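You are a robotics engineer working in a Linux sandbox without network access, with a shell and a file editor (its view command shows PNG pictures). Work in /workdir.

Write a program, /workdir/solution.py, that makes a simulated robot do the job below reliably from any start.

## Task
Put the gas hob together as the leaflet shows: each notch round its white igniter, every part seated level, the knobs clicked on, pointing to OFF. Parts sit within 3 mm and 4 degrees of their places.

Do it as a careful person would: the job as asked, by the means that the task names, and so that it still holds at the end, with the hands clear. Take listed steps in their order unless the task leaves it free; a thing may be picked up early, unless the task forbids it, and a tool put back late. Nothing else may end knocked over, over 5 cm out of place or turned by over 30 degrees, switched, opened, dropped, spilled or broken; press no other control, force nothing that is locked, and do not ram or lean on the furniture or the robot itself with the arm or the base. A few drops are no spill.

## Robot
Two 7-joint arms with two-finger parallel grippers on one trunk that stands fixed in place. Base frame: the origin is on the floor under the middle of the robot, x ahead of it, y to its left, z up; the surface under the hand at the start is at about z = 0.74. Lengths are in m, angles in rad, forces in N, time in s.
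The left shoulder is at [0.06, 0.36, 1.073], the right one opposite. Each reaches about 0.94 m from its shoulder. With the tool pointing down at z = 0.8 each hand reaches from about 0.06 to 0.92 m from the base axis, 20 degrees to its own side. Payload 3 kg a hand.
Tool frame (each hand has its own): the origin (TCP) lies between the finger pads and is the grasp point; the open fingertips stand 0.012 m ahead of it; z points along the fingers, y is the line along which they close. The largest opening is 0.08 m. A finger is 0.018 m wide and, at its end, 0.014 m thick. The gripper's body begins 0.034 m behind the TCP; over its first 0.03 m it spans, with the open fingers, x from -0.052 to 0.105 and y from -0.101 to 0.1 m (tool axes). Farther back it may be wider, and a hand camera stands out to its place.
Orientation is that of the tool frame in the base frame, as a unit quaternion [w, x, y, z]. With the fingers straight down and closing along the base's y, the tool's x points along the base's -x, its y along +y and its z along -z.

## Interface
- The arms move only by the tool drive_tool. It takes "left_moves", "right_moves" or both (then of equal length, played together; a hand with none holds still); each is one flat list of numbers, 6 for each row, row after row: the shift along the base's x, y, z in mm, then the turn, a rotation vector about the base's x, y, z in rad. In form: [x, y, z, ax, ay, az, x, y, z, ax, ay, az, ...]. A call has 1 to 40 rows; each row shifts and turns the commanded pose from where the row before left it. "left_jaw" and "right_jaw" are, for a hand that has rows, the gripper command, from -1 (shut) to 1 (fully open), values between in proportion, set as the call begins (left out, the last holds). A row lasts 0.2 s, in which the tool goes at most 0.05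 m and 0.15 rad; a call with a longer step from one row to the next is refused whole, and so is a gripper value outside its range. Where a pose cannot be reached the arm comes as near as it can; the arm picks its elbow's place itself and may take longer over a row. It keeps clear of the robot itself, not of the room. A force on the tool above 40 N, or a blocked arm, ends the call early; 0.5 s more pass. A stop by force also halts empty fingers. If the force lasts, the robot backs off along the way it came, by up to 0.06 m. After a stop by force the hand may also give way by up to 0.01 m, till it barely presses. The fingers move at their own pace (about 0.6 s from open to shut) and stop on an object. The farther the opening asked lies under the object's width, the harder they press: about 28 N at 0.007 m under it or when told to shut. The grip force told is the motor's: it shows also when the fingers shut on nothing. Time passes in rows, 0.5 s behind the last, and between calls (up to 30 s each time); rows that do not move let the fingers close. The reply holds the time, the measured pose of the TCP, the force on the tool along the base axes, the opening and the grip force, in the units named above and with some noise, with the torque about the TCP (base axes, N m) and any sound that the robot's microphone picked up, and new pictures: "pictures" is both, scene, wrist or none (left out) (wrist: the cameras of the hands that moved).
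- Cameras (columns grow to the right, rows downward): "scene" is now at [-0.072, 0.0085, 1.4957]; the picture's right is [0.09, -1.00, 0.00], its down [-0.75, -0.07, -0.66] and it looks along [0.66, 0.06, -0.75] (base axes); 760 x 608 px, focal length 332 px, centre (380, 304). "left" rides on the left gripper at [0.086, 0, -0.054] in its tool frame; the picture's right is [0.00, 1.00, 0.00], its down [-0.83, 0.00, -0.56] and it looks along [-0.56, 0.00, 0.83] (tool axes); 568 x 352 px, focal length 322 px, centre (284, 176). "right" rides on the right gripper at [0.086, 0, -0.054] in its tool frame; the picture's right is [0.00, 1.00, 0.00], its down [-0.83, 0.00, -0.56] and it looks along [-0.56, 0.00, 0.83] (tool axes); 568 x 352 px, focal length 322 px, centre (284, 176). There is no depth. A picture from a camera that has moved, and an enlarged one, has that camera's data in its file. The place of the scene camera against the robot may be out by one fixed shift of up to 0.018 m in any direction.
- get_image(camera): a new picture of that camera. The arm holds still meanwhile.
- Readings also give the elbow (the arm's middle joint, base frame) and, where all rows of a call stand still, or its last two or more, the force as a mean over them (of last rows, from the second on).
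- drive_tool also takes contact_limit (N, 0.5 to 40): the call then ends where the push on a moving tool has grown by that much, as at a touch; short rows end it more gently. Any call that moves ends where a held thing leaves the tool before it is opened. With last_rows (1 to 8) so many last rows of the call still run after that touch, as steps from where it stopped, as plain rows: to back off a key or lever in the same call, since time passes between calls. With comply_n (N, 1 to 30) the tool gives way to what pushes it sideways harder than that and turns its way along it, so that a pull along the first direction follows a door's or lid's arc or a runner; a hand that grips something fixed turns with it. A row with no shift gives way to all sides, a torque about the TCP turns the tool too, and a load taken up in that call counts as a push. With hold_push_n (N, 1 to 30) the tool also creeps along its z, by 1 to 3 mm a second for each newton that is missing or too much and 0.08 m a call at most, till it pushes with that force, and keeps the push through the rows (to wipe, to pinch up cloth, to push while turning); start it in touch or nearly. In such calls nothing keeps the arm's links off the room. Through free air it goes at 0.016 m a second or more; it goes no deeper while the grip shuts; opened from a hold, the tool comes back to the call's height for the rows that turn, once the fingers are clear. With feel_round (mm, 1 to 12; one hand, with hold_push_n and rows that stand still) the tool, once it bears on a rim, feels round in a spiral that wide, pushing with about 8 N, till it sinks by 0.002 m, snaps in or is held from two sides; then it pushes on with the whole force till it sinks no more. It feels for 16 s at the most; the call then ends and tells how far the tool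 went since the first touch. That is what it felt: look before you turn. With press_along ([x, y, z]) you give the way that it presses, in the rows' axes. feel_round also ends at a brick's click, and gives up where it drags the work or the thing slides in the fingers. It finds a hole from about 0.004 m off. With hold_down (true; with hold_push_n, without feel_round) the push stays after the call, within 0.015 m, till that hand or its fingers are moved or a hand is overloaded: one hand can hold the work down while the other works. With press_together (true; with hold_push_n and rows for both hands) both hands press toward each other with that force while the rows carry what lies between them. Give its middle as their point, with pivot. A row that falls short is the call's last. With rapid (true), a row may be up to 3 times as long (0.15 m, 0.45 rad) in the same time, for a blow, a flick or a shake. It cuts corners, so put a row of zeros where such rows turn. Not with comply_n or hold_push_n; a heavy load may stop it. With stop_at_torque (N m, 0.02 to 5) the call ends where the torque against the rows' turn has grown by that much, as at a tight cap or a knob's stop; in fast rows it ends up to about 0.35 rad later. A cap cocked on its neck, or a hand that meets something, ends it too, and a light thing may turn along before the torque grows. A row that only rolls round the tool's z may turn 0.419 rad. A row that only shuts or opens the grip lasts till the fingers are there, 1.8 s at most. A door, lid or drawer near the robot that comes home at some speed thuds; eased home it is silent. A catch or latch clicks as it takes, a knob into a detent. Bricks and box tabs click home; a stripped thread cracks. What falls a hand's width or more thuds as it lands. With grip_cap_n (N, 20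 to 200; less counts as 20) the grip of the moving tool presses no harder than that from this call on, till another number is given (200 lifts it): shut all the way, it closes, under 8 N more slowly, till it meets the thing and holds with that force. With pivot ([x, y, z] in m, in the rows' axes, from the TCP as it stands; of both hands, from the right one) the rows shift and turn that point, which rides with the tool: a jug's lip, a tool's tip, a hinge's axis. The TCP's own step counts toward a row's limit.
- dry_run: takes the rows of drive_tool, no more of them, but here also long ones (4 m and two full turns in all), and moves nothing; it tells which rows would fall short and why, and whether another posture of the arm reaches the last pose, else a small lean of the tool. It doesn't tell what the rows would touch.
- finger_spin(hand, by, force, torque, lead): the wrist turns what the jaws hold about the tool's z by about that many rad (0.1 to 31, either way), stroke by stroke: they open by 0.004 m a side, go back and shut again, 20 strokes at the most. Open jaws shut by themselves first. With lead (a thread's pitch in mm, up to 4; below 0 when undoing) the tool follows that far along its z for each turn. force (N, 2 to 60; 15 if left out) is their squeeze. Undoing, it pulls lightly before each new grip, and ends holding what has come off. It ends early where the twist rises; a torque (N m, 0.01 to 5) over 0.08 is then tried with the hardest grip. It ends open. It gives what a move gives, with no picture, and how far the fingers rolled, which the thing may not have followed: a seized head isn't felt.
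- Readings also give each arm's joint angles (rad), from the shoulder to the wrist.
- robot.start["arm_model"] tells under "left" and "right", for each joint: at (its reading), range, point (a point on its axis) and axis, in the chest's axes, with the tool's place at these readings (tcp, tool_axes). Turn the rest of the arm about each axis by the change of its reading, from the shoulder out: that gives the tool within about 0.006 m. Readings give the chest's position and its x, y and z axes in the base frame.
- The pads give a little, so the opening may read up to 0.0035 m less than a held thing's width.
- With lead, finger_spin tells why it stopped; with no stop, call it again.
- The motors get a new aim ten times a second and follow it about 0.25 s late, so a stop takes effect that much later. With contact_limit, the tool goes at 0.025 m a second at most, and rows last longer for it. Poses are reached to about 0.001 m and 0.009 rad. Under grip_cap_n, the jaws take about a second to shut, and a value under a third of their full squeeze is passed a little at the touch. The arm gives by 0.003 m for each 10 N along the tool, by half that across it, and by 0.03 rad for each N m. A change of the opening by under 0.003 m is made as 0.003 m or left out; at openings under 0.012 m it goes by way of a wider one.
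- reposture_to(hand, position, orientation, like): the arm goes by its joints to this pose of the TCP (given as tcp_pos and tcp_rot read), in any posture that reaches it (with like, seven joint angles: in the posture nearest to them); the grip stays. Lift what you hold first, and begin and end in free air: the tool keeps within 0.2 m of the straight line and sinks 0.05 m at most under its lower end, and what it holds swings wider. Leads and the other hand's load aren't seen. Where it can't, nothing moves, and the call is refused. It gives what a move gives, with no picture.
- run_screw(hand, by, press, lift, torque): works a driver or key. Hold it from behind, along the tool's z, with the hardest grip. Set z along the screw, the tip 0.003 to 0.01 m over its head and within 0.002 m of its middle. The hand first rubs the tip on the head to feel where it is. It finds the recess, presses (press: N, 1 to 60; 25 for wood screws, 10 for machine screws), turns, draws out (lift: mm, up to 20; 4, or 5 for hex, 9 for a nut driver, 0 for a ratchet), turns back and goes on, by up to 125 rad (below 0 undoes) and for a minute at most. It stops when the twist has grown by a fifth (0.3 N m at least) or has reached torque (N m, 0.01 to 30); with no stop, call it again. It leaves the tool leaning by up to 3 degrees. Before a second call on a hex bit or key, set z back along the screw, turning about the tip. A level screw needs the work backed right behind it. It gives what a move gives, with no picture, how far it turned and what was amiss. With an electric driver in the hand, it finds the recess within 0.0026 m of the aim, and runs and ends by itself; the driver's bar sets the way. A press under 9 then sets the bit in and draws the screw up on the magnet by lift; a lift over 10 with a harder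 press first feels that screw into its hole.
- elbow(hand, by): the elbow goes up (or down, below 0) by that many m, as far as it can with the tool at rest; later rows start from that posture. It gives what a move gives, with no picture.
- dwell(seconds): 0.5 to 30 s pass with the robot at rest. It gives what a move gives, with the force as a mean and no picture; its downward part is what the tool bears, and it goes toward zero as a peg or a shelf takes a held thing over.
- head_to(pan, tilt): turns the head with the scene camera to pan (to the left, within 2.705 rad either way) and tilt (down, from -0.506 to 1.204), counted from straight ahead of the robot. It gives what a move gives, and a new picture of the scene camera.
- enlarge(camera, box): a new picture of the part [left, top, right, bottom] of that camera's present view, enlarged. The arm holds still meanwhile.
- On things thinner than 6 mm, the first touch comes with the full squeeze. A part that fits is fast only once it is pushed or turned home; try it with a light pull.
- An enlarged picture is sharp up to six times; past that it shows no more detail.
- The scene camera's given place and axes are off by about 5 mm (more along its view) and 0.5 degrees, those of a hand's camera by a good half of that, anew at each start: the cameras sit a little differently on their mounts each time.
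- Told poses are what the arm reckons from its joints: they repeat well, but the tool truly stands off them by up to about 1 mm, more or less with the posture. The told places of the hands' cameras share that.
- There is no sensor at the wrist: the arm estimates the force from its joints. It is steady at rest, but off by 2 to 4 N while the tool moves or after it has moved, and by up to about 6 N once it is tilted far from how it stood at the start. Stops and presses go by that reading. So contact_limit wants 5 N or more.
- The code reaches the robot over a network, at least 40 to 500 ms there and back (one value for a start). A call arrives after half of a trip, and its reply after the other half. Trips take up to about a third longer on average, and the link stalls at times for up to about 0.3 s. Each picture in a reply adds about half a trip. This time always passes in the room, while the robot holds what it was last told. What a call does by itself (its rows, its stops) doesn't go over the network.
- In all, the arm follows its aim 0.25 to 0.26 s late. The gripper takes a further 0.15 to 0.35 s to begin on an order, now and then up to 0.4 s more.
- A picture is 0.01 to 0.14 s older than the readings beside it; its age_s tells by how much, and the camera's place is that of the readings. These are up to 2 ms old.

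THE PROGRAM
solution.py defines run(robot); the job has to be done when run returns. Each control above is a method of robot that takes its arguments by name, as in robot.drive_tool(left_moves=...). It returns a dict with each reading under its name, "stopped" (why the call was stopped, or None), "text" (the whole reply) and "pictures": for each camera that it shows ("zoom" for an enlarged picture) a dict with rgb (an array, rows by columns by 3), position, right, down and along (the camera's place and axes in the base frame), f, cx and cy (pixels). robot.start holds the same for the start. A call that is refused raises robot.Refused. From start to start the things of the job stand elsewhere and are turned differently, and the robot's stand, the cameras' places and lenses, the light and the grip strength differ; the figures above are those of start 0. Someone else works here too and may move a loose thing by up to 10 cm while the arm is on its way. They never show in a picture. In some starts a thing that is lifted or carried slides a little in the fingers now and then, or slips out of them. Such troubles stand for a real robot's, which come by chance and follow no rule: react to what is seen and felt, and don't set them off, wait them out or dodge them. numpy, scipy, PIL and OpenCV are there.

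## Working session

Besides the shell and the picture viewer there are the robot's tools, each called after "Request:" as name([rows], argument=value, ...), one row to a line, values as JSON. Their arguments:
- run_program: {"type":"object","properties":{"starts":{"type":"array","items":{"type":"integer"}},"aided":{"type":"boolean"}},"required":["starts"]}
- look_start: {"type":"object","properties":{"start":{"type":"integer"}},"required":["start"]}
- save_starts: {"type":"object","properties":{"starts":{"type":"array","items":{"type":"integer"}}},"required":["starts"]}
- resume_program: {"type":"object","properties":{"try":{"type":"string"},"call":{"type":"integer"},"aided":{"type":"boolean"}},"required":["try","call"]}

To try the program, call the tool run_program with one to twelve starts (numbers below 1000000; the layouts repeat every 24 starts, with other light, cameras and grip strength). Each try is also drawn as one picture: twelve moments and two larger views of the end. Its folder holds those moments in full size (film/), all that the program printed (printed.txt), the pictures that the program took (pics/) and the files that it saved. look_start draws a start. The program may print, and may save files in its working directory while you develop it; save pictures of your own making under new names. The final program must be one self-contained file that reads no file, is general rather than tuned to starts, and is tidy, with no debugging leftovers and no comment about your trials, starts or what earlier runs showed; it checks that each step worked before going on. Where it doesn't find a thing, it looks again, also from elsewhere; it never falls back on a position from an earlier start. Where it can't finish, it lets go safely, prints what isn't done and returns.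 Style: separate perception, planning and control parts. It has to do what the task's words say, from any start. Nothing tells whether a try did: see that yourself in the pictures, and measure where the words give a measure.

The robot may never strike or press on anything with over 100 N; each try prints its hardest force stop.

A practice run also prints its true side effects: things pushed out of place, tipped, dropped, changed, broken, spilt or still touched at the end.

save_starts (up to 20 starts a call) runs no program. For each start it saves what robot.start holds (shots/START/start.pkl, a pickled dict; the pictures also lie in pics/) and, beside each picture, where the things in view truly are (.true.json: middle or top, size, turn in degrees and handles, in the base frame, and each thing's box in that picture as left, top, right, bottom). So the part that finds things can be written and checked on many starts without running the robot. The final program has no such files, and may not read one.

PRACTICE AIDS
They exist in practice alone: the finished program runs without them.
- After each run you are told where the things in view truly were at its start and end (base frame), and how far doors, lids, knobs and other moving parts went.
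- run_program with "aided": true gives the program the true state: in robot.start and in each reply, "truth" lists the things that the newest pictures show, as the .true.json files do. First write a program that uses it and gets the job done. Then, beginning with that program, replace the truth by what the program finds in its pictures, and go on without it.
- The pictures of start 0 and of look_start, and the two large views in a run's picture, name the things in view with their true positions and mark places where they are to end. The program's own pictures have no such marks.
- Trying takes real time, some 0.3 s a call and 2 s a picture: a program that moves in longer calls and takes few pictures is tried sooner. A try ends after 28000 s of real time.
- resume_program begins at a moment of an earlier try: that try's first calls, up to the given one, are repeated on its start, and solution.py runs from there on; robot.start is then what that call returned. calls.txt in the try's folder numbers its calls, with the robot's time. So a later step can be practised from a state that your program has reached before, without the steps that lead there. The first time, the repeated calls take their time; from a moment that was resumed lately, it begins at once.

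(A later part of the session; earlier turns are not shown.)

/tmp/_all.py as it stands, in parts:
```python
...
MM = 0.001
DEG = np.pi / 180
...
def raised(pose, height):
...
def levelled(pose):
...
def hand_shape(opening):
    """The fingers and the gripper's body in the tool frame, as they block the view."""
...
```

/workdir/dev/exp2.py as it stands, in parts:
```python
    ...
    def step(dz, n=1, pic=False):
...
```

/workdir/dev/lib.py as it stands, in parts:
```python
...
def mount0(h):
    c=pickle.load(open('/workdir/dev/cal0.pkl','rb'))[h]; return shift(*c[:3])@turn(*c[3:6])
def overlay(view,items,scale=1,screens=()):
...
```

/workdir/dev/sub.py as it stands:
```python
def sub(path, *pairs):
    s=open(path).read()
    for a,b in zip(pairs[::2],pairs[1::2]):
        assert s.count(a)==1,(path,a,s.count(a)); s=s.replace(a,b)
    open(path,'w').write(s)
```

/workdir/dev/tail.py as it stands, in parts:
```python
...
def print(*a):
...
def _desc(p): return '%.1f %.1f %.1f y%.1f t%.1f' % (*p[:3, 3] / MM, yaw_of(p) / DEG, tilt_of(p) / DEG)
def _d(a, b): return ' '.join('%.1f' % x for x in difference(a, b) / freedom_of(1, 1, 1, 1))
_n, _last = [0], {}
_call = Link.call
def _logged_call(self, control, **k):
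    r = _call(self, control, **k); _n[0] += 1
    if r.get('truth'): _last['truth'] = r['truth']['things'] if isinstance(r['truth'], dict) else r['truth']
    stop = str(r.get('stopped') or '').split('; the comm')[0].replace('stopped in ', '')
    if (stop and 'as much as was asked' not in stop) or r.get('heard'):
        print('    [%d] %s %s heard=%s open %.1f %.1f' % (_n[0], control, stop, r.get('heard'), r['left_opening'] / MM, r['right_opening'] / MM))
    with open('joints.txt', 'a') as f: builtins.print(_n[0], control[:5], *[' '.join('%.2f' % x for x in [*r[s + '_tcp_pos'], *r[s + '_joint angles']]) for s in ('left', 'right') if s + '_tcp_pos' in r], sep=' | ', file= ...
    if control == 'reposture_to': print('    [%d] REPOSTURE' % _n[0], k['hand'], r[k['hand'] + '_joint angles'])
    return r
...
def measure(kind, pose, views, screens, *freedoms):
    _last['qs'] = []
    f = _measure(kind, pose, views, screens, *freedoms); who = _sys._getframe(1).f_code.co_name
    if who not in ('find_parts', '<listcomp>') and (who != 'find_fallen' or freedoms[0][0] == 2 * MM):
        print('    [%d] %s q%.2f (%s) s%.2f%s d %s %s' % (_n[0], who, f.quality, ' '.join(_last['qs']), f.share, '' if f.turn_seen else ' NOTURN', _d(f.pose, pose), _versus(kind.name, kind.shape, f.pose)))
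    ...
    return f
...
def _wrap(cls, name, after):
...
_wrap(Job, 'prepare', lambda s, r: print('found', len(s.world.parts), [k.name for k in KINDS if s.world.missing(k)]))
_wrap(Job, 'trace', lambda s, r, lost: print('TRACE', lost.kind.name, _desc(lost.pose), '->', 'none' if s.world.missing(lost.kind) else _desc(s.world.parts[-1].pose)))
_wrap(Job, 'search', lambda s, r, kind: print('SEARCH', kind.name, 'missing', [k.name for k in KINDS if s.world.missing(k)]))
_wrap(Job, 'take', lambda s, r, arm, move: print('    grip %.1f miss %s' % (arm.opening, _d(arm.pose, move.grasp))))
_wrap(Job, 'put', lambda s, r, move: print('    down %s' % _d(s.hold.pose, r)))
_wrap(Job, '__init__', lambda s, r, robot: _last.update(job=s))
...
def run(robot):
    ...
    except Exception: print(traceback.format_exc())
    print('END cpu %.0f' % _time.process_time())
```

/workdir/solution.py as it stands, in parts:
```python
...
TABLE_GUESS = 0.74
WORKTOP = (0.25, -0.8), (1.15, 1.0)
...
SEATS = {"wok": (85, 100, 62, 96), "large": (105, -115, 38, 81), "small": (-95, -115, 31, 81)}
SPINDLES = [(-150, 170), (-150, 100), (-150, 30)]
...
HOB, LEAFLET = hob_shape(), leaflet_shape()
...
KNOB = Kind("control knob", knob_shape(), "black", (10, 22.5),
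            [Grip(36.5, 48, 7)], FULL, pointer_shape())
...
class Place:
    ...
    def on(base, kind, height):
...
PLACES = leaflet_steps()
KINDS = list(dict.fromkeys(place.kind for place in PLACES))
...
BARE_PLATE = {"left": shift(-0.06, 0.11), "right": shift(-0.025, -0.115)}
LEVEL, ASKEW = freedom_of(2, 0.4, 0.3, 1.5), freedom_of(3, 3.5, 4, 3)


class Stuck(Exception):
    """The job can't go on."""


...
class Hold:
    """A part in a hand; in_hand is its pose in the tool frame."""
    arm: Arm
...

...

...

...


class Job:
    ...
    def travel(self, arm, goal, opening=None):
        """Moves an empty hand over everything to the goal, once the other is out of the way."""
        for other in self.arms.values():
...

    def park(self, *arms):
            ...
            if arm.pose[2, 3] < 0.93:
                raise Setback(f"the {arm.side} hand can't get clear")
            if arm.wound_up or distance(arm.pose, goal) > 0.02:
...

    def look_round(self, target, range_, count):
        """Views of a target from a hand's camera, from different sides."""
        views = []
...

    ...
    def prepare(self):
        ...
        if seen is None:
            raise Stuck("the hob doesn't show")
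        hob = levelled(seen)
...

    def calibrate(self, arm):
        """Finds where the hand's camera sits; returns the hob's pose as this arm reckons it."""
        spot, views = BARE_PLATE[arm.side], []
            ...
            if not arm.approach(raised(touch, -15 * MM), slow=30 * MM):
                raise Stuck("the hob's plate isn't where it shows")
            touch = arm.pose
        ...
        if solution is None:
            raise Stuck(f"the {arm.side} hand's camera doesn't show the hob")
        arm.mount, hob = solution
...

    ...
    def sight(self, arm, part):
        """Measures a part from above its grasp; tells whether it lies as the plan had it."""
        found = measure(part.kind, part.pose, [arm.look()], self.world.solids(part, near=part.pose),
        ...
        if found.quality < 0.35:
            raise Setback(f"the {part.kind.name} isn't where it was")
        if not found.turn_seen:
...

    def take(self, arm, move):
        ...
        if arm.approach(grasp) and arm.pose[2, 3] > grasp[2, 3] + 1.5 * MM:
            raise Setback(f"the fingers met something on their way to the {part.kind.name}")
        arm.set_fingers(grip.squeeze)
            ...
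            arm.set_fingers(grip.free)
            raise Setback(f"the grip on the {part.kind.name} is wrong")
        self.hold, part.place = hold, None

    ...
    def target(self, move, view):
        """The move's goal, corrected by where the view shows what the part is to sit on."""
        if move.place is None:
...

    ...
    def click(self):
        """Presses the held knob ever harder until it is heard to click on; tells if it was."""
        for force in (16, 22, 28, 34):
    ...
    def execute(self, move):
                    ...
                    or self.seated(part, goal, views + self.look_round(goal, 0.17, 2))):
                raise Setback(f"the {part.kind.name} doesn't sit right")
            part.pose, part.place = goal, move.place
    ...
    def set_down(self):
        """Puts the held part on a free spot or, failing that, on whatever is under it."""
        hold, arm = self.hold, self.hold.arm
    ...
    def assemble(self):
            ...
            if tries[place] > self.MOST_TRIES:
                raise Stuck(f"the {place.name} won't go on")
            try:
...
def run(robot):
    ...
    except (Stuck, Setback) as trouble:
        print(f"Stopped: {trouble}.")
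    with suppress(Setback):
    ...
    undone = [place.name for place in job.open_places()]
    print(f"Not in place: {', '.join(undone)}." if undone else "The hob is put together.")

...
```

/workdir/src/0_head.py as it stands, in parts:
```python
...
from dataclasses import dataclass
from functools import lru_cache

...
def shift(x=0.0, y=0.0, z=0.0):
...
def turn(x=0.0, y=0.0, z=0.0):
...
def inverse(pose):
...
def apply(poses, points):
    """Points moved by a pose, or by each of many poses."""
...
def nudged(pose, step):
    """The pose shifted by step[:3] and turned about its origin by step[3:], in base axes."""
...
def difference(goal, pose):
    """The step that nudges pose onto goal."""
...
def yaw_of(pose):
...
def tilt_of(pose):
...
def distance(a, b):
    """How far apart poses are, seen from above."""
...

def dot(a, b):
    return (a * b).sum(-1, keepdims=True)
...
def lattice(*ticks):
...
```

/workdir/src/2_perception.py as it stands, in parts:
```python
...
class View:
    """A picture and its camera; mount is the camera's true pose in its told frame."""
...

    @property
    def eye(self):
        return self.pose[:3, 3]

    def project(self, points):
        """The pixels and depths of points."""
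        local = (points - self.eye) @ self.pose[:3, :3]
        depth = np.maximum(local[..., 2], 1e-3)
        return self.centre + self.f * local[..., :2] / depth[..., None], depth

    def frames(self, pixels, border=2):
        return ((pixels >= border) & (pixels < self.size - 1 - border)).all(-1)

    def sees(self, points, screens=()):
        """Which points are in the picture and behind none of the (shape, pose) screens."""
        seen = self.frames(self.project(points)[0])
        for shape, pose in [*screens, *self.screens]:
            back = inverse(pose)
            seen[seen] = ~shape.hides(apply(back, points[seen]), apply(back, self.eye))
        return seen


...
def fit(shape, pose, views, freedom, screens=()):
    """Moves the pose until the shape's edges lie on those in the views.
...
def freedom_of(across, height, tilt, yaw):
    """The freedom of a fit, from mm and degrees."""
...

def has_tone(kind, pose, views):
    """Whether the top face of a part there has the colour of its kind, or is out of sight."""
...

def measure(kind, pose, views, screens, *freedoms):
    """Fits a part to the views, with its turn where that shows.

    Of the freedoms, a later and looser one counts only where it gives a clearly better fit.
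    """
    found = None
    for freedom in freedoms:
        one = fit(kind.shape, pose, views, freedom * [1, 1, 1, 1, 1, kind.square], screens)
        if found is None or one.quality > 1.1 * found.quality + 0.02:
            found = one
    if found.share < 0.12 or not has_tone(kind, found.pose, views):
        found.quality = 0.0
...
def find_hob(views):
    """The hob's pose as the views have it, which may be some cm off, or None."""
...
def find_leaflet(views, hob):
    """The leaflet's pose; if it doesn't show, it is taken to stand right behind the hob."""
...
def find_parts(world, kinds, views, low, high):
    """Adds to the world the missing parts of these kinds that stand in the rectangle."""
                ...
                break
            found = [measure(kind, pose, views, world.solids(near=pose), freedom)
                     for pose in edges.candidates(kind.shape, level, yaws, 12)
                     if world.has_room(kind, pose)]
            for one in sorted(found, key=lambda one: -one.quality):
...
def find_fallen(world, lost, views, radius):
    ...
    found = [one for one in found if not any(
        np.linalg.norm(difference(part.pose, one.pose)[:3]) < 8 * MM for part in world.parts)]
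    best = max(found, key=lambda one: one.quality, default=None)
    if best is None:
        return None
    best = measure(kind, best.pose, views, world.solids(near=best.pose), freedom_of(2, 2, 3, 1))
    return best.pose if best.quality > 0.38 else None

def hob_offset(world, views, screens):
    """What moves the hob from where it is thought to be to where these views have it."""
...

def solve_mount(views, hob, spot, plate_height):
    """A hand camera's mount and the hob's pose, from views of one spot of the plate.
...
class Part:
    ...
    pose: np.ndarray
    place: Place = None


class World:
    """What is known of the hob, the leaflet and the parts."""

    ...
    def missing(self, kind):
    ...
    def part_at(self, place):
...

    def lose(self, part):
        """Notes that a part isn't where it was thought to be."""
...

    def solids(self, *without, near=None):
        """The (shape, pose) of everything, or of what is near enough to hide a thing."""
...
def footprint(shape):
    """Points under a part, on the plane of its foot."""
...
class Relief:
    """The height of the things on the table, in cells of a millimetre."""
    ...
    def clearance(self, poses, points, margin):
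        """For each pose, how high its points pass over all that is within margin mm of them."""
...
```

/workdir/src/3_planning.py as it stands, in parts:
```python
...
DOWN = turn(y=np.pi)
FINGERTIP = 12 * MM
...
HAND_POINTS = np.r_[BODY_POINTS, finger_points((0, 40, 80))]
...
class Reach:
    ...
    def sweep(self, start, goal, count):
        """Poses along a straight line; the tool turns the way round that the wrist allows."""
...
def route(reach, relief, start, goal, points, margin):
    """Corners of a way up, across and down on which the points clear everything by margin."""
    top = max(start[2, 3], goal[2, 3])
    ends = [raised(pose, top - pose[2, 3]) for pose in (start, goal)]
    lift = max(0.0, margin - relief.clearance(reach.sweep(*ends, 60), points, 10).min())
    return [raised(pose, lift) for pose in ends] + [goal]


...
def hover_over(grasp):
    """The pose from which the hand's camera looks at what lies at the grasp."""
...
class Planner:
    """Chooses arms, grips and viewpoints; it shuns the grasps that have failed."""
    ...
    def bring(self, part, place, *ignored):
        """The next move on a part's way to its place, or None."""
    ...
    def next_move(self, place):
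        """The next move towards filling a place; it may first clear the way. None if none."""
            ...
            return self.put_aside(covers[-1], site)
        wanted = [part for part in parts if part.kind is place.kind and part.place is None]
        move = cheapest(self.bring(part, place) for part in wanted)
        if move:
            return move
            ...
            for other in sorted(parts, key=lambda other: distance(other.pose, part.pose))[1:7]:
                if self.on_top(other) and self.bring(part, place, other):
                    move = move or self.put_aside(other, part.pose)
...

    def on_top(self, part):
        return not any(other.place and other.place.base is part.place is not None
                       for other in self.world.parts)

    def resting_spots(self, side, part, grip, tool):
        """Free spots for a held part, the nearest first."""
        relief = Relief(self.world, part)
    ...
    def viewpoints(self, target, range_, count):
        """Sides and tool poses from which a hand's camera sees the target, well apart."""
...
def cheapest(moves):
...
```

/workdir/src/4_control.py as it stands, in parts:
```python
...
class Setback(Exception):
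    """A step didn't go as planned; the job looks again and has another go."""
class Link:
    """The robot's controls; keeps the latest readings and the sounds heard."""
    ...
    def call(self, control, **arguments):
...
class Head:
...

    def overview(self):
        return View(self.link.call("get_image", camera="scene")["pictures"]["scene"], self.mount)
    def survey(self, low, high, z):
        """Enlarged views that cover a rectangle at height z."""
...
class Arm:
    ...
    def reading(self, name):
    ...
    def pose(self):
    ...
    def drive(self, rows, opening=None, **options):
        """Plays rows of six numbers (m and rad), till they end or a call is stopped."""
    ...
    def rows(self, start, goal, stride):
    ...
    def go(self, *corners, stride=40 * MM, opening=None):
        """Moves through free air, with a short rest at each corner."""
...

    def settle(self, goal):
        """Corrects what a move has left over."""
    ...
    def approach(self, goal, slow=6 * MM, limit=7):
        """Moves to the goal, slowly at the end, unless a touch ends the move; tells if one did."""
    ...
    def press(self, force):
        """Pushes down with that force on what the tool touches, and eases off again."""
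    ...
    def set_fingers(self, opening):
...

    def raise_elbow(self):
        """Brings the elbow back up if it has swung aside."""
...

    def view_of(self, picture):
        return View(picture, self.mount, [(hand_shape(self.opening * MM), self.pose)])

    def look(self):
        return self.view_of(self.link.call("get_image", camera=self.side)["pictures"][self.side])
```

```bash
cd /workdir; python3 - <<'E'
import sys; sys.path.insert(0,'/workdir/dev')
from sub import sub
sub('src/2_perception.py',
'''    Of the freedoms, a later and looser one counts only where it gives a clearly better fit.
    """
    found = None
    for freedom in freedoms:
        one = fit(kind.shape, pose, views, freedom * [1, 1, 1, 1, 1, kind.square], screens)
        if found is None or one.quality > 1.1 * found.quality + 0.02:
            found = one
''','''    It is taken to be level, unless the freedom askew gives a clearly better fit.
    """
    found = None
    for start, freedom in ((levelled(pose), level), (pose, askew)):
        if freedom is not None:
            one = fit(kind.shape, start, views, freedom * [1, 1, 1, 1, 1, kind.square], screens)
            if found is None or one.quality > 1.1 * found.quality + 0.02:
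                found = one
''',
'def measure(kind, pose, views, screens, *freedoms):','def measure(kind, pose, views, screens, level=None, askew=None):',
'''    found = [measure(kind, pose, views, world.solids(near=pose),
                     freedom_of(pitch / MM, 3.5, 0.2 / kind.shape.radius, 3)) for pose in guesses]
''','''    loose = freedom_of(pitch / MM, 3.5, 0.2 / kind.shape.radius, 3)
    found = [measure(kind, pose, views, world.solids(near=pose), askew=loose) for pose in guesses]
''',
'''world.solids(near=best.pose), freedom_of(2, 2, 3, 1))''','''world.solids(near=best.pose),
                   freedom_of(2, 2, 0.3, 1), freedom_of(2, 2, 3, 1))''',
'''    place: Place = None


class World''','''    place: Place = None
    strayed: bool = False


class World''',
'''    def lose(self, part):''','''    def on_top(self, part):
        """Whether no placed part sits on it."""
        return not any(other.place and other.place.base is part.place is not None
                       for other in self.parts)

    def lose(self, part):''')
sub('src/3_planning.py',
'''    top = max(start[2, 3], goal[2, 3])
    ends = [raised(pose, top - pose[2, 3]) for pose in (start, goal)]
    lift = max(0.0, margin - relief.clearance(reach.sweep(*ends, 60), points, 10).min())
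    return [raised(pose, lift) for pose in ends] + [goal]
''','''    way = reach.sweep(raised(start, goal[2, 3] - start[2, 3]), goal, 60)
    over = raised(goal, max(0.0, margin - relief.clearance(way, points, 10).min()))
    return [raised(start, max(0.0, over[2, 3] - start[2, 3])), over, goal]
''',
'''    def on_top(self, part):
        return not any(other.place and other.place.base is part.place is not None
                       for other in self.world.parts)

''','',
'if self.on_top(other) and','if self.world.on_top(other) and',
'''        move = cheapest(self.bring(part, place) for part in wanted)
''','''        move = (cheapest(self.bring(part, place) for part in wanted if part.strayed)
                or cheapest(self.bring(part, place) for part in wanted))
''')
s=open('src/4_control.py').read()
a=s.index('    def raise_elbow'); b=s.index('    def view_of')
s=s[:a]+'''    @property
    def twist(self):
        """The roll of the upper arm; it is small as long as the elbow is up."""
        return abs(self.reading("joint angles")[2])

    def raise_elbow(self):
        if self.twist > 25 * DEG:
            self.link.call("elbow", hand=self.side, by=0.2)

    def untwist(self, goal):
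        """Goes by the joints to an upright pose high over the table, with the elbow up."""
        start = self.link.robot.start
        like = np.array(start[f"{self.side}_joint angles"])
        sense = start["arm_model"][self.side]["axis"][0][2]
        like[[0, 6]] = sense * np.arctan2(*(goal[:3, 3] - self.reach.shoulder)[1::-1])
        like[[2, 4]] = 0
        orientation = np.roll(Rotation.from_matrix(goal[:3, :3]).as_quat(), 1)
        self.link.call("reposture_to", hand=self.side, position=goal[:3, 3].tolist(),
                       orientation=orientation.tolist(), like=like.tolist())

'''+s[b:]
s=s.replace('''    def view_of(self, picture):
        return View(picture, self.mount, [(hand_shape(self.opening * MM), self.pose)])

    def look(self):
        return self.view_of(self.link.call("get_image", camera=self.side)["pictures"][self.side])
''','''    def look(self):
        picture = self.link.call("get_image", camera=self.side)["pictures"][self.side]
        return View(picture, self.mount, [(hand_shape(self.opening * MM), self.pose)])
''')
s=s.replace('''    def overview(self):''','''    def turn_by(self, pan, tilt):
        """Turns the head that far from how it stood at the start."""
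        first = self.link.robot.start["head pan, tilt"]
        self.link.call("head_to", pan=first[0] + pan, tilt=first[1] + tilt)

    def overview(self):''')
open('src/4_control.py','w').write(s)
E
python3 -c "
import pickle; s=pickle.load(open('shots/1/start.pkl','rb')); print(list(s)); print(s['arm_model']['left']['axis'][0], s['arm_model']['left']['axis'][6])"
```

```text
['stopped', 'text', 'clock', 'left_tcp_pos', 'left_tcp_rot', 'left_force', 'left_wrist_torque', 'left_opening', 'left_finger_force', 'left_joint angles', 'left_elbow', 'right_tcp_pos', 'right_tcp_rot', 'right_force', 'right_wrist_torque', 'right_opening', 'right_finger_force', 'right_joint angles', 'right_elbow', 'chest position', 'chest axes', 'head pan, tilt', 'pictures', 'arm_model']
[0.0, 0.0, -1.0] [0.0008, -0.0008, 1.0]
```

```bash
cd /workdir; cat > src/5_job.py <<'E'
# ---------------------------------------------------------------------------
# The job
# ---------------------------------------------------------------------------

PARKED = {"left": shift(0.45, 0.6, 1.15) @ DOWN, "right": shift(0.45, -0.55, 1.15) @ DOWN}
BARE_PLATE = {"left": shift(-0.06, 0.11), "right": shift(-0.025, -0.115)}


class Stuck(Exception):
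    """The job can't go on."""


@dataclass
class Hold:
    """A part in a hand; in_hand is its pose in the tool frame."""
    arm: Arm
    part: Part
    grip: Grip
    in_hand: np.ndarray

    @property
    def pose(self):
        return self.arm.pose @ self.in_hand

    @property
    def firm(self):
        return abs(self.arm.opening - self.grip.width + 0.7) < 3

    @property
    def empty(self):
        return abs(self.arm.opening - self.grip.squeeze) < 2

    @property
    def points(self):
        """Points on the hand and under the part, in the tool frame."""
        return np.r_[HAND_POINTS, apply(self.in_hand, footprint(self.part.kind.shape))]


class Job:
    MOST_TRIES = 14
    PLAY = 0.6 * MM     # how far a part may be set off its base's axis, towards its true place

    def __init__(self, robot):
        self.link = Link(robot)
        self.head = Head(self.link)
        self.arms = {side: Arm(self.link, side) for side in PARKED}
        self.world = self.planner = self.hold = None
        self.prepared = self.inspected = False
        self.searches = Counter()

    # Moving about

    def travel(self, arm, goal, opening=None):
        """Moves an empty hand over everything to the goal, once the other is out of the way."""
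        self.park(*[other for other in self.arms.values() if other is not arm])
        arm.raise_elbow()
        for _ in range(2):
            if arm.twist > 70 * DEG:
                self.park(arm)
            arm.go(*route(arm.reach, Relief(self.world), arm.pose, goal, HAND_POINTS, 35 * MM),
                   stride=48 * MM, opening=opening)
            arm.raise_elbow()
            if arm.twist <= 70 * DEG:
                break

    def park(self, *arms):
        for arm in arms or self.arms.values():
            goal = PARKED[arm.side]
            if distance(arm.pose, goal) > 0.02:
                arm.rise_to(0.95, 48 * MM)
                arm.drive(arm.rows(arm.pose, goal, 48 * MM))
            if arm.pose[2, 3] < 0.93:
                raise Setback(f"the {arm.side} hand can't get clear")
            if arm.twist > 30 * DEG or distance(arm.pose, goal) > 0.02:
                arm.untwist(goal)

    def look_round(self, target, range_, count):
        """Views of a target from a hand's camera, from different sides."""
        views = []
        for side, pose in self.planner.viewpoints(target, range_, count):
            with suppress(Setback):
                self.travel(self.arms[side], pose, Arm.WIDEST)
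                views.append(self.arms[side].look())
        return views

    # Getting to know the scene

    def prepare(self):
        """Finds the hob, sets the three cameras right by it, and finds the parts."""
        self.park()
        for pan, tilt in ((0, 0), (0.15, 0.1), (-0.15, 0.1), (0, -0.15)):
            self.head.turn_by(pan, tilt)
            views = self.head.survey(*WORKTOP, TABLE_GUESS)
            seen = find_hob(views)
            if seen is not None:
                break
        else:
            raise Stuck("the hob doesn't show")
        hob = levelled(seen)
        self.head.correct(views, seen, hob)
        world = self.world = World(hob, find_leaflet([self.head.overview()], hob))
        self.planner = Planner(world, {side: arm.reach for side, arm in self.arms.items()})
        left, right = [self.calibrate(arm) for arm in self.arms.values()]
        world.hob = nudged(left, difference(right, left) / 2)
        world.leaflet = world.hob @ inverse(hob) @ world.leaflet
        self.head.correct(views, hob, world.hob)
        find_parts(world, KINDS, views, *WORKTOP)
        self.prepared = True

    def calibrate(self, arm):
        """Finds where the hand's camera sits; returns the hob's pose as this arm reckons it."""
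        spot, views = BARE_PLATE[arm.side], []
        site, arm.mount = self.world.hob @ spot, np.eye(4)
        for yaw in (-65 * DEG, 0, 65 * DEG):
            self.travel(arm, raised(site, 0.1) @ turn(z=yaw + arm.reach.mid_roll / 2) @ DOWN, 0)
            views.append(arm.look())
        site = fit(HOB, self.world.hob, views, freedom_of(12, 12, 0.2, 1)).pose @ spot
        touch = raised(levelled(site), FINGERTIP) @ turn(z=yaw_of(arm.pose @ DOWN)) @ DOWN
        for clear in (20 * MM, 4 * MM):
            arm.go(raised(touch, clear))
            if not arm.approach(raised(touch, -15 * MM), slow=30 * MM):
                raise Setback("the hob's plate isn't where it shows")
            touch = arm.pose
        arm.go(raised(touch, 0.05))
        solution = solve_mount(views, site @ inverse(spot), spot, touch[2, 3] - FINGERTIP)
        if solution is None:
            raise Setback(f"the {arm.side} hand's camera doesn't show the hob")
        arm.mount, hob = solution
        return hob

    def trace(self):
        """Looks for a lost part round where it was last, and at what it may have struck."""
        radius, world, lost = 0.13, self.world, self.world.lost[-1]
        centre, margin = lost.pose[:2, 3], radius + lost.kind.shape.radius
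        self.park()
        views = self.head.survey(centre - margin, centre + margin, world.hob[2, 3])
        close = self.look_round(shift(*centre, world.hob[2, 3]), 0.2 + lost.kind.shape.radius, 2)
        pose = find_fallen(world, lost, views + close, radius)
        world.lost.remove(lost)
        if pose is not None:
            world.parts.append(Part(lost.kind, pose, strayed=True))
        self.review(lost.pose, lost.kind.shape.radius + 0.06, close)

    def search(self, kind):
        """Looks all over the table for what is missing, by turns with the head first or not."""
        world = self.world
        self.searches[kind] += 1
        if self.searches[kind] % 2:
            self.park()
            find_parts(world, KINDS, self.head.survey(*WORKTOP, world.table), *WORKTOP)
        for spot in lattice([-0.12, 0.14], [-0.56, -0.28, 0, 0.28, 0.56]):
            site = world.hob @ shift(*spot)
            views = self.look_round(site, 0.28, 1) if world.missing(kind) else []
            if views:
                find_parts(world, KINDS, views, site[:2, 3] - 0.3, site[:2, 3] + 0.3)

    # Taking a part

    def sight(self, arm, part):
        """Measures a part from above its grasp; tells whether it lies as the plan had it."""
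        found = measure(part.kind, part.pose, [arm.look()], self.world.solids(part, near=part.pose),
                        freedom_of(4, 0.8, 0.4, 2), ASKEW)
        if found.quality < 0.35:
            self.world.lose(part)
            raise Setback(f"the {part.kind.name} isn't where it was")
        if not found.turn_seen:
            found.pose = found.pose @ turn(z=120 * DEG)
        change = abs(difference(found.pose, part.pose))
        part.pose = levelled(found.pose) if tilt_of(found.pose) < 2 * DEG else found.pose
        return change[:3].max() < 8 * MM and change[3:].max() < 8 * DEG

    def take(self, arm, move):
        part, grip, grasp = move.part, move.grip, move.grasp
        above = part.pose @ shift(z=part.kind.shape.height + (8 - grip.tips) * MM) @ move.tool
        arm.go(above)
        arm.settle(above)
        if arm.approach(grasp) and arm.pose[2, 3] > grasp[2, 3] + 1.5 * MM:
            raise Setback(f"the fingers met something on their way to the {part.kind.name}")
        arm.set_fingers(grip.squeeze)
        centred = arm.pose
        centred[:3, 3] += centred[:3, 1] * (centred[:3, 1] @ (grasp - centred)[:3, 3])
        hold = Hold(arm, part, grip, inverse(centred) @ part.pose)
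        if not hold.firm:
            arm.set_fingers(grip.free)
            raise Setback(f"the grip on the {part.kind.name} is wrong")
        self.hold, part.place = hold, None

    def let_go(self):
        hold, self.hold = self.hold, None
        hold.part.pose, hold.part.strayed = hold.pose, False
        hold.arm.set_fingers(hold.grip.free)
        height = hold.part.kind.shape.height + (10 - hold.grip.tips) * MM
        hold.arm.go(raised(hold.arm.pose, height), stride=10 * MM)

    # Setting it down

    def check_hold(self, view):
        """Measures how the part lies in the hand; a knob's pointer shows too obliquely there."""
        hold, kind = self.hold, self.hold.part.kind
        found = measure(kind, hold.pose, [view], [], LEVEL, ASKEW)
        turned = difference(found.pose, hold.pose)[5]
        if not hold.firm or found.quality < 0.3 or abs(turned) > 25 * DEG:
            raise Setback(f"the {kind.name} doesn't lie in the hand as it did")
        hold.in_hand = inverse(hold.arm.pose) @ found.pose @ turn(z=-turned * (kind is KNOB))

    def target(self, move, view):
        """The move's goal, corrected by where the view shows what the part is to sit on."""
        if move.place is None:
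            return move.goal
        world, base = self.world, move.place.base and self.world.part_at(move.place.base)
        screens = [(move.part.kind.shape, self.hold.pose),
                   *world.solids(move.part, base, near=move.goal)[1:]]
        goal = hob_offset(world, [view], screens) @ move.goal
        if base is not None:
            nominal = world.hob @ base.place.pose
            found = fit(base.kind.shape, nominal, [view],
                        freedom_of(1.5, 0.5, 0.2, 0.5 * base.kind.square), screens)
            if found.quality < 0.2:
                world.lose(base)
                raise Setback(f"the {base.kind.name} isn't there to carry it")
            on_base = found.pose @ inverse(nominal) @ move.goal
            goal = shift(*capped(difference(goal, on_base)[:2], self.PLAY)) @ on_base
        return levelled(goal)

    def put(self, move):
        """Carries the held part to the move's goal and lowers it there."""
        hold, arm = self.hold, self.hold.arm
        kind, relief = hold.part.kind, Relief(self.world, hold.part)
        clear = max(0.0, -relief.clearance(move.goal, footprint(kind.shape), 0)) + 5 * MM
        hover = raised(move.goal, max(clear + 8 * MM, 30 * MM)) @ move.tool
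        lifted = raised(arm.pose, 10 * MM)
        arm.go(lifted, *route(arm.reach, relief, lifted, hover, hold.points, 12 * MM),
               stride=30 * MM)
        clicks = kind is KNOB and move.place is not None
        for _ in range(3):
            view = arm.look()
            self.check_hold(view)
            seat = self.target(move, view) @ inverse(hold.in_hand)
            arm.go(raised(seat, clear), stride=15 * MM)
            arm.settle(raised(seat, clear))
            self.link.sounds = ""
            arm.approach(raised(seat, -5 * MM), slow=13 * MM)
            if not hold.firm:
                raise Setback(f"the {kind.name} left the hand")
            short = arm.pose[2, 3] - seat[2, 3]
            if clicks and short < 3.5 * MM and self.click():
                return
            if not clicks and short < 1.5 * MM:
                arm.ease(capped(difference(seat, arm.pose)[:2], 1 * MM))
                return
            arm.go(raised(seat, hover[2, 3] - seat[2, 3]), stride=15 * MM)
        raise Setback(f"the {kind.name} catches on its way down")

    def click(self):
        """Presses the held knob ever harder until it is heard to click on; tells if it was."""
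        for force in (16, 22, 28, 34):
            if "snap" not in self.link.sounds:
                self.hold.arm.press(force)
        return "snap" in self.link.sounds

    # Checking the work

    def confirm(self, arm, move):
        """Checks that a part just set down sits in its place, and centres it there if need be."""
        world, part, hover = self.world, move.part, hover_over(move.goal @ move.tool)
        arm.go(hover)
        views = [arm.look()]
        seat = Seating(world, part, move.place, views)
        if seat.seen and seat.lean < 0.75 and 0.5 < seat.offset < 1.5 and not part.kind.period:
            part.pose = levelled(seat.pose)
            self.take(arm, move)
            arm.ease(seat.miss[:2])
            self.let_go()
            arm.go(hover)
            views = [arm.look()]
            seat = Seating(world, part, move.place, views)
        if not seat.within(0.75):
            seat = Seating(world, part, move.place, views + self.look_round(move.goal, 0.17, 2))
        if not seat.within(0.8):
            world.loosen(part, seat)
            raise Setback(f"the {part.kind.name} doesn't sit right")
        self.review(move.goal, 0.02, views)
        part.pose, part.place = move.goal, move.place

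    def review(self, site, radius, views):
        """Checks that the uppermost parts placed round a site haven't been shifted since."""
        world = self.world
        for part in [part for part in world.parts
                     if part.place and world.on_top(part) and distance(part.pose, site) < radius]:
            if not (views and Seating(world, part, part.place, views).within(0.9)):
                close = self.look_round(part.pose, 0.12 + part.kind.shape.radius, 2)
                seat = close and Seating(world, part, part.place, close)
                if seat and (seat.gone or seat.seen and not seat.within(0.9)):
                    print(f"The {part.place.name} has been shifted; it goes on again.")
                    world.loosen(part, seat)

    def inspect(self):
        """Looks over the three burners and the knobs."""
        for x, y, *_ in (*SEATS.values(), SPINDLES[1]):
            site = self.world.hob @ shift(x * MM, y * MM, 20 * MM)
            self.review(site, 0.08, self.look_round(site, 0.2, 1))
        self.inspected = True

    # Getting over setbacks

    def recover(self):
        """Empties the hand, gives up what it held for lost, and draws the hands up."""
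        hold = self.hold
        if hold:
            hold.arm.drive(np.zeros(18))
            hold.part.pose = hold.pose
            if not hold.empty:
                self.set_down()
            self.hold = None
            self.world.lose(hold.part)
        for arm in self.arms.values():
            arm.rise_to(0.9, 15 * MM)

    def set_down(self):
        """Puts the held part on a free spot or, failing that, on whatever is under it."""
        hold, arm = self.hold, self.hold.arm
        tool, relief = inverse(hold.in_hand), Relief(self.world, hold.part)
        for spot in self.planner.resting_spots(arm.side, hold.part, hold.grip, tool):
            with suppress(Setback):
                if not hold.empty:
                    arm.go(*route(arm.reach, relief, arm.pose, raised(spot, 20 * MM) @ tool,
                                  hold.points, 20 * MM), stride=30 * MM)
                break
        drop = hold.pose[2, 3] - self.world.table + 10 * MM
        if not hold.empty:
            arm.approach(raised(arm.pose, -drop), slow=drop)
        with suppress(Setback):
            self.let_go()

    # The leaflet's steps

    def open_places(self):
        return [place for place in PLACES if not (self.world and self.world.part_at(place))]

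    def fill(self, place):
        """Makes the next move towards filling a place."""
        world = self.world
        if world.missing(place.kind):
            self.search(place.kind)
        move = self.planner.next_move(place)
        if move is None:
            for part in world.loose(place.kind):
                world.lose(part)
            raise Setback(f"no {place.kind.name} can be brought there")
        poses = [move.grasp, move.goal @ move.tool]
        try:
            self.execute(move)
        except Setback:
            self.planner.failed += poses
            raise

    def execute(self, move):
        arm = self.arms[move.side]
        self.travel(arm, hover_over(move.grasp), move.grip.free)
        if self.sight(arm, move.part):
            self.take(arm, move)
            self.put(move)
            self.let_go()
            if move.place:
                self.confirm(arm, move)

    def next_step(self):
        """The name and the action of what is to be done next; None if nothing is left."""
        if not self.prepared:
            return "the first look round", self.prepare
        if self.world.lost:
            return f"the search for the {self.world.lost[-1].kind.name}", self.trace
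        for place in self.open_places():
            return f"the {place.name}", partial(self.fill, place)
        return None if self.inspected else ("the last check", self.inspect)

    def assemble(self):
        tries = Counter()
        for name, action in iter(self.next_step, None):
            tries[name] += 1
            if tries[name] > self.MOST_TRIES:
                raise Stuck(f"there is no getting on with {name}")
            try:
                action()
            except Setback as setback:
                print(f"Setback with {name}: {setback}.")
                self.recover()


def run(robot):
    job = Job(robot)
    try:
        job.assemble()
    except (Stuck, Setback) as trouble:
        print(f"Stopped: {trouble}.")
    with suppress(Setback):
        job.park()
    undone = [place.name for place in job.open_places()]
    print(f"Not in place: {', '.join(undone)}." if undone else "The hob is put together.")
E
python3 - <<'E'
import sys; sys.path.insert(0,'/workdir/dev')
from sub import sub
sub('src/0_head.py','from functools import lru_cache','from functools import lru_cache, partial',
'def dot(a, b):','''def capped(vector, most):
    """The vector, shortened to that length if it is longer."""
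    return vector * most / max(most, np.linalg.norm(vector))


def dot(a, b):''')
sub('src/2_perception.py',
'''def has_tone(''','''LEVEL, ASKEW = freedom_of(2, 0.4, 0.3, 1.5), freedom_of(3, 3.5, 4, 3)


def has_tone(''',
'''        np.linalg.norm(difference(part.pose, one.pose)[:3]) < 8 * MM for part in world.parts)]
''','''        np.linalg.norm(difference(part.pose, one.pose)[:3]) < 6 * MM
        and abs(part.kind.shape.radius - kind.shape.radius) < 8 * MM for part in world.parts)]
''',
'''def solve_mount(''','''class Seating:
    """How a part sits in a place. Offset and lean count in shares of what the job allows."""

    def __init__(self, world, part, place, views):
        kind, site = part.kind, world.hob @ place.pose
        goal = hob_offset(world, views, world.solids(near=site)[1:]) @ site
        found = measure(kind, goal, views, world.solids(part, near=site), LEVEL, ASKEW)
        self.pose, self.miss = found.pose, difference(goal, found.pose)
        self.seen, self.gone = found.quality > 0.3, found.quality < 0.15 and found.share > 0.3
        self.offset = np.hypot(*self.miss[:2]) / (3 * MM)
        self.lean = max(abs(self.miss[2]) / (3 * MM),
                        tilt_of(self.pose) / min(4 * DEG, 2 * MM / kind.shape.radius))
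        self.twist = bool(kind.period) * abs(self.miss[5]) / ((1.6 if kind.square else 4) * DEG)

    def within(self, share):
        return self.seen and max(self.offset, self.lean, self.twist) < share


def solve_mount(''',
'''    def on_top(self, part):''','''    def loose(self, kind):
        return [part for part in self.parts if part.kind is kind and part.place is None]

    def on_top(self, part):''',
'''    def solids(self''','''    def loosen(self, part, seating):
        """Notes that a part doesn't sit in its place."""
        part.place, part.strayed = None, True
        if seating.seen:
            part.pose = seating.pose
        else:
            self.lose(part)

    def solids(self''')
sub('src/3_planning.py',
'wanted = [part for part in parts if part.kind is place.kind and part.place is None]','wanted = self.world.loose(place.kind)')
sub('src/4_control.py',
'''    def overview(self):''','''    def correct(self, views, seen, true):
        """Sets the camera and its views right, given where they show a thing and where it is."""
        self.mount = inverse(views[0].told) @ true @ inverse(seen) @ views[0].pose
        for view in views:
            view.pose = view.told @ self.mount

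    def overview(self):''',
'''    def settle(self, goal):''','''    def rise_to(self, height, stride):
        """Goes straight up to that height, as far as the arm can."""
        start = self.pose
        if start[2, 3] < height:
            self.drive(self.rows(start, raised(start, height - start[2, 3]), stride))

    def ease(self, step):
        """Lifts what stands in its seat just clear of it, and shifts it by a small step."""
        self.drive([[0, 0, 0.5 * MM, 0, 0, 0], [*step, 0, 0, 0, 0], np.zeros(6)])

    def settle(self, goal):''')
sub('dev/tail.py',
"def measure(kind, pose, views, screens, *freedoms):","def measure(kind, pose, views, screens, *freedoms, **kw):",
"*freedoms); who","*freedoms, **kw); who",
"(who != 'find_fallen' or freedoms[0][0] == 2 * MM):","(who != 'find_fallen' or freedoms):\n        if who == '__init__': who = 'seated ' + _sys._getframe(2).f_code.co_name + ' ' + kind.name.replace(' ', '_')",
"_wrap(Job, 'trace', lambda s, r, lost: print('TRACE', lost.kind.name, _desc(lost.pose), '->', 'none' if s.world.missing(lost.kind) else _desc(s.world.parts[-1].pose)))",
"""_ff = find_fallen
def find_fallen(world, lost, views, radius):
    p = _ff(world, lost, views, radius); print('TRACE', lost.kind.name, _desc(lost.pose), '->', 'none' if p is None else _desc(p)); return p""",
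"_wrap(Job, 'put', lambda s, r, move: print('    down %s' % _d(s.hold.pose, r)))",
"_wrap(Job, 'target', lambda s, r, move, view: _last.update(goal=r))\n_wrap(Job, 'put', lambda s, r, move: print('    down %s' % _d(s.hold.pose, _last['goal'])))\n_wrap(Arm, 'ease', lambda s, r, step: np.hypot(*step) > 1.01 * MM and print('NUDGE', step / MM))",
"    stop = str(","""    if r.get('truth'):
        for t in _last['truth']: _seen[t['name'], *np.round(np.array(t['centre'][:2]) / 0.02 + 0.13)] = _n[0], t
    stop = str(""",
"_n, _last = [0], {}","_n, _last, _seen = [0], {}, {}",
"    print('END cpu","""    if _seen:
        H = np.round(_last['job'].world.hob[:2, 3] / 0.01) * 0.01; out = []
        for p in PLACES:
            T = [(n, t) for n, t in _seen.values() if t['name'] == p.kind.name and np.linalg.norm(t['centre'][:2] - H - p.pose[:2, 3]) < 0.01]
            if T: out.append('%.1f,%.1f' % tuple((max(T, key=lambda x: x[0])[1]['centre'][:2] - H - p.pose[:2, 3]) / MM))
            elif p.kind is not KNOB: out.append('-')
        print('ERR', ' '.join(out))
    print('END cpu""")
E
python3 dev/build.py dev/tail.py; python3 -c "import solution"; python3 -m pyflakes solution.py 2>/dev/null | head
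```

```text
1966 lines
```

```bash
cd /workdir; ls; wc -l src/*.py solution.py; cat dev/tail.py; cat dev/rep.sh; cat dev/build.py
```

```text
dev
pics
runs
shots
solution.py
src
start0
   111 src/0_head.py
   375 src/1_kit.py
   543 src/2_perception.py
   273 src/3_planning.py
   180 src/4_control.py
   399 src/5_job.py
  1966 solution.py
  3847 total


# ----- development instrumentation (not part of the final file) -----
import builtins, traceback, pickle, time as _time
np.set_printoptions(precision=1, suppress=True, linewidth=200)
def print(*a):
    with open('log.txt', 'a') as f: builtins.print(*a, file=f)
def _desc(p): return '%.1f %.1f %.1f y%.1f t%.1f' % (*p[:3, 3] / MM, yaw_of(p) / DEG, tilt_of(p) / DEG)
def _d(a, b): return ' '.join('%.1f' % x for x in difference(a, b) / freedom_of(1, 1, 1, 1))
_n, _last, _seen = [0], {}, {}
_call = Link.call
def _logged_call(self, control, **k):
    r = _call(self, control, **k); _n[0] += 1
    if r.get('truth'): _last['truth'] = r['truth']['things'] if isinstance(r['truth'], dict) else r['truth']
    if r.get('truth'):
        for t in _last['truth']: _seen[t['name'], *np.round(np.array(t['centre'][:2]) / 0.02 + 0.13)] = _n[0], t
    stop = str(r.get('stopped') or '').split('; the comm')[0].replace('stopped in ', '')
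    if (stop and 'as much as was asked' not in stop) or r.get('heard'):
        print('    [%d] %s %s heard=%s open %.1f %.1f' % (_n[0], control, stop, r.get('heard'), r['left_opening'] / MM, r['right_opening'] / MM))
    with open('joints.txt', 'a') as f: builtins.print(_n[0], control[:5], *[' '.join('%.2f' % x for x in [*r[s + '_tcp_pos'], *r[s + '_joint angles']]) for s in ('left', 'right') if s + '_tcp_pos' in r], sep=' | ', file=f)
    if control == 'reposture_to': print('    [%d] REPOSTURE' % _n[0], k['hand'], r[k['hand'] + '_joint angles'])
    return r
Link.call = _logged_call
_names = {id(k.shape): k.name for k in KINDS}; _names[id(HOB)] = 'hob'
def _versus(name, shape, pose):
    T = [t for t in _last.get('truth', []) if t['name'] == name]
    if not T: return ''
    c = apply(pose, [0, 0, {'cap': 0.006}.get(name[-3:], shape.height / 2)]); t = min(T, key=lambda t: np.linalg.norm(c - t['centre']))
    return '| f-t %s t%s z%s' % (' '.join('%.1f' % x for x in (c - t['centre']) / MM), t.get('tilt'), t.get('foot_top_z'))
def _draw(v, shape, pose, screens):
    if not hasattr(v, 'dbg'): v.dbg = cv2.resize(v.rgb[:, :, ::-1], None, fx=1.5, fy=1.5, interpolation=cv2.INTER_CUBIC); v.k = 0; v.n = _n[0]
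    P = apply(pose, shape.points); uv = (v.project(P[v.sees(P, [(shape, pose), *screens])])[0] + .5) * 1.5 - .5
    for x, y in np.rint(uv).astype(int): v.dbg[y, x] = [(0, 255, 0), (255, 0, 255), (255, 255, 0), (0, 0, 255)][v.k % 4]
    v.k += 1; cv2.imwrite('dbg_%03d.jpg' % v.n, v.dbg[::-1, ::-1], [cv2.IMWRITE_JPEG_QUALITY, 92, cv2.IMWRITE_JPEG_SAMPLING_FACTOR, 0x111111])
import sys as _sys
_measure, _fit = measure, fit
def measure(kind, pose, views, screens, *freedoms, **kw):
    _last['qs'] = []
    f = _measure(kind, pose, views, screens, *freedoms, **kw); who = _sys._getframe(1).f_code.co_name
    if who not in ('find_parts', '<listcomp>') and (who != 'find_fallen' or freedoms):
        if who == '__init__': who = 'seated ' + _sys._getframe(2).f_code.co_name + ' ' + kind.name.replace(' ', '_')
        print('    [%d] %s q%.2f (%s) s%.2f%s d %s %s' % (_n[0], who, f.quality, ' '.join(_last['qs']), f.share, '' if f.turn_seen else ' NOTURN', _d(f.pose, pose), _versus(kind.name, kind.shape, f.pose)))
        if views[-1].screens: _draw(views[-1], kind.shape, f.pose, screens)
    return f
def _at(views): return inverse(_last['job'].world.hob) @ shift(*(views[0].eye + 0.12 * views[0].pose[:3, 2])[:2], 0.78)
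def fit(shape, pose, views, freedom, screens=()):
    f = _fit(shape, pose, views, freedom, screens); _last.setdefault('qs', []).append('%.2f' % f.quality)
    if _sys._getframe(1).f_code.co_name in ('target', 'hob_offset'):
        print('    [%d] target %s q%.2f s%.2f d %s %s' % (_n[0], _names[id(shape)], f.quality, f.share, _d(f.pose @ _at(views), pose @ _at(views)) if shape is HOB else _d(f.pose, pose), _versus(_names[id(shape)], shape, f.pose)))
        _draw(views[0], shape, f.pose, screens)
    return f
def _wrap(cls, name, after):
    old = getattr(cls, name)
    def new(self, *a, **k):
        r = old(self, *a, **k); after(self, r, *a); return r
    setattr(cls, name, new)
_wrap(Job, 'calibrate', lambda s, r, arm: print('calib', arm.side, _d(arm.mount, np.eye(4)), '|', _desc(r)))
_wrap(Job, 'prepare', lambda s, r: print('found', len(s.world.parts), [k.name for k in KINDS if s.world.missing(k)]))
_ff = find_fallen
def find_fallen(world, lost, views, radius):
    p = _ff(world, lost, views, radius); print('TRACE', lost.kind.name, _desc(lost.pose), '->', 'none' if p is None else _desc(p)); return p
_wrap(Job, 'search', lambda s, r, kind: print('SEARCH', kind.name, 'missing', [k.name for k in KINDS if s.world.missing(k)]))
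_wrap(Job, 'take', lambda s, r, arm, move: print('    grip %.1f miss %s' % (arm.opening, _d(arm.pose, move.grasp))))
_wrap(Job, 'target', lambda s, r, move, view: _last.update(goal=r))
_wrap(Job, 'put', lambda s, r, move: print('    down %s' % _d(s.hold.pose, _last['goal'])))
_wrap(Arm, 'ease', lambda s, r, step: np.hypot(*step) > 1.01 * MM and print('NUDGE', step / MM))
_wrap(Job, '__init__', lambda s, r, robot: _last.update(job=s))
_execute = Job.execute
def _logged_execute(self, move):
    print('[%d] t=%.0f MOVE %s %s g%d at %s cost %.1f lean %.0f head %.0f -> %s' % (_n[0], self.link.readings['clock'], move.side, move.part.kind.name, move.part.kind.grips.index(move.grip), _desc(move.part.pose), move.cost,
          np.degrees(np.arccos(-move.tool[2, 2].clip(-1, 1))), self.arms[move.side].reach.heading(move.grasp) / DEG, move.place.name if move.place else _desc(move.goal)))
    _execute(self, move)
Job.execute = _logged_execute
_run = run
def run(robot):
    try: _run(robot)
    except Exception: print(traceback.format_exc())
    if _seen:
        H = np.round(_last['job'].world.hob[:2, 3] / 0.01) * 0.01; out = []
        for p in PLACES:
            T = [(n, t) for n, t in _seen.values() if t['name'] == p.kind.name and np.linalg.norm(t['centre'][:2] - H - p.pose[:2, 3]) < 0.01]
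            if T: out.append('%.1f,%.1f' % tuple((max(T, key=lambda x: x[0])[1]['centre'][:2] - H - p.pose[:2, 3]) / MM))
            elif p.kind is not KNOB: out.append('-')
        print('ERR', ' '.join(out))
    print('END cpu %.0f' % _time.process_time())
#!/bin/bash
# short report of a run: everything but routine lines
for d in /workdir/runs/$1_start*; do echo "== $(basename $d) moves $(grep -c MOVE $d/log.txt) snaps $(grep -c snap $d/log.txt)"
grep -v -E 'MOVE|\] (find_fallen|sight|check_hold|target|seated|inspect) |^    (grip|down) |^calib|heard=snap|^found 19' $d/log.txt | cut -c1-${2:-190} | head -${3:-30}; done
import glob,sys
s=''.join(open(f).read() for f in sorted(glob.glob('/workdir/src/*.py')))
for extra in sys.argv[1:]: s+=open(extra).read()
open('/workdir/solution.py','w').write(s); compile(s,'solution.py','exec'); print(len(s.splitlines()),'lines')
```

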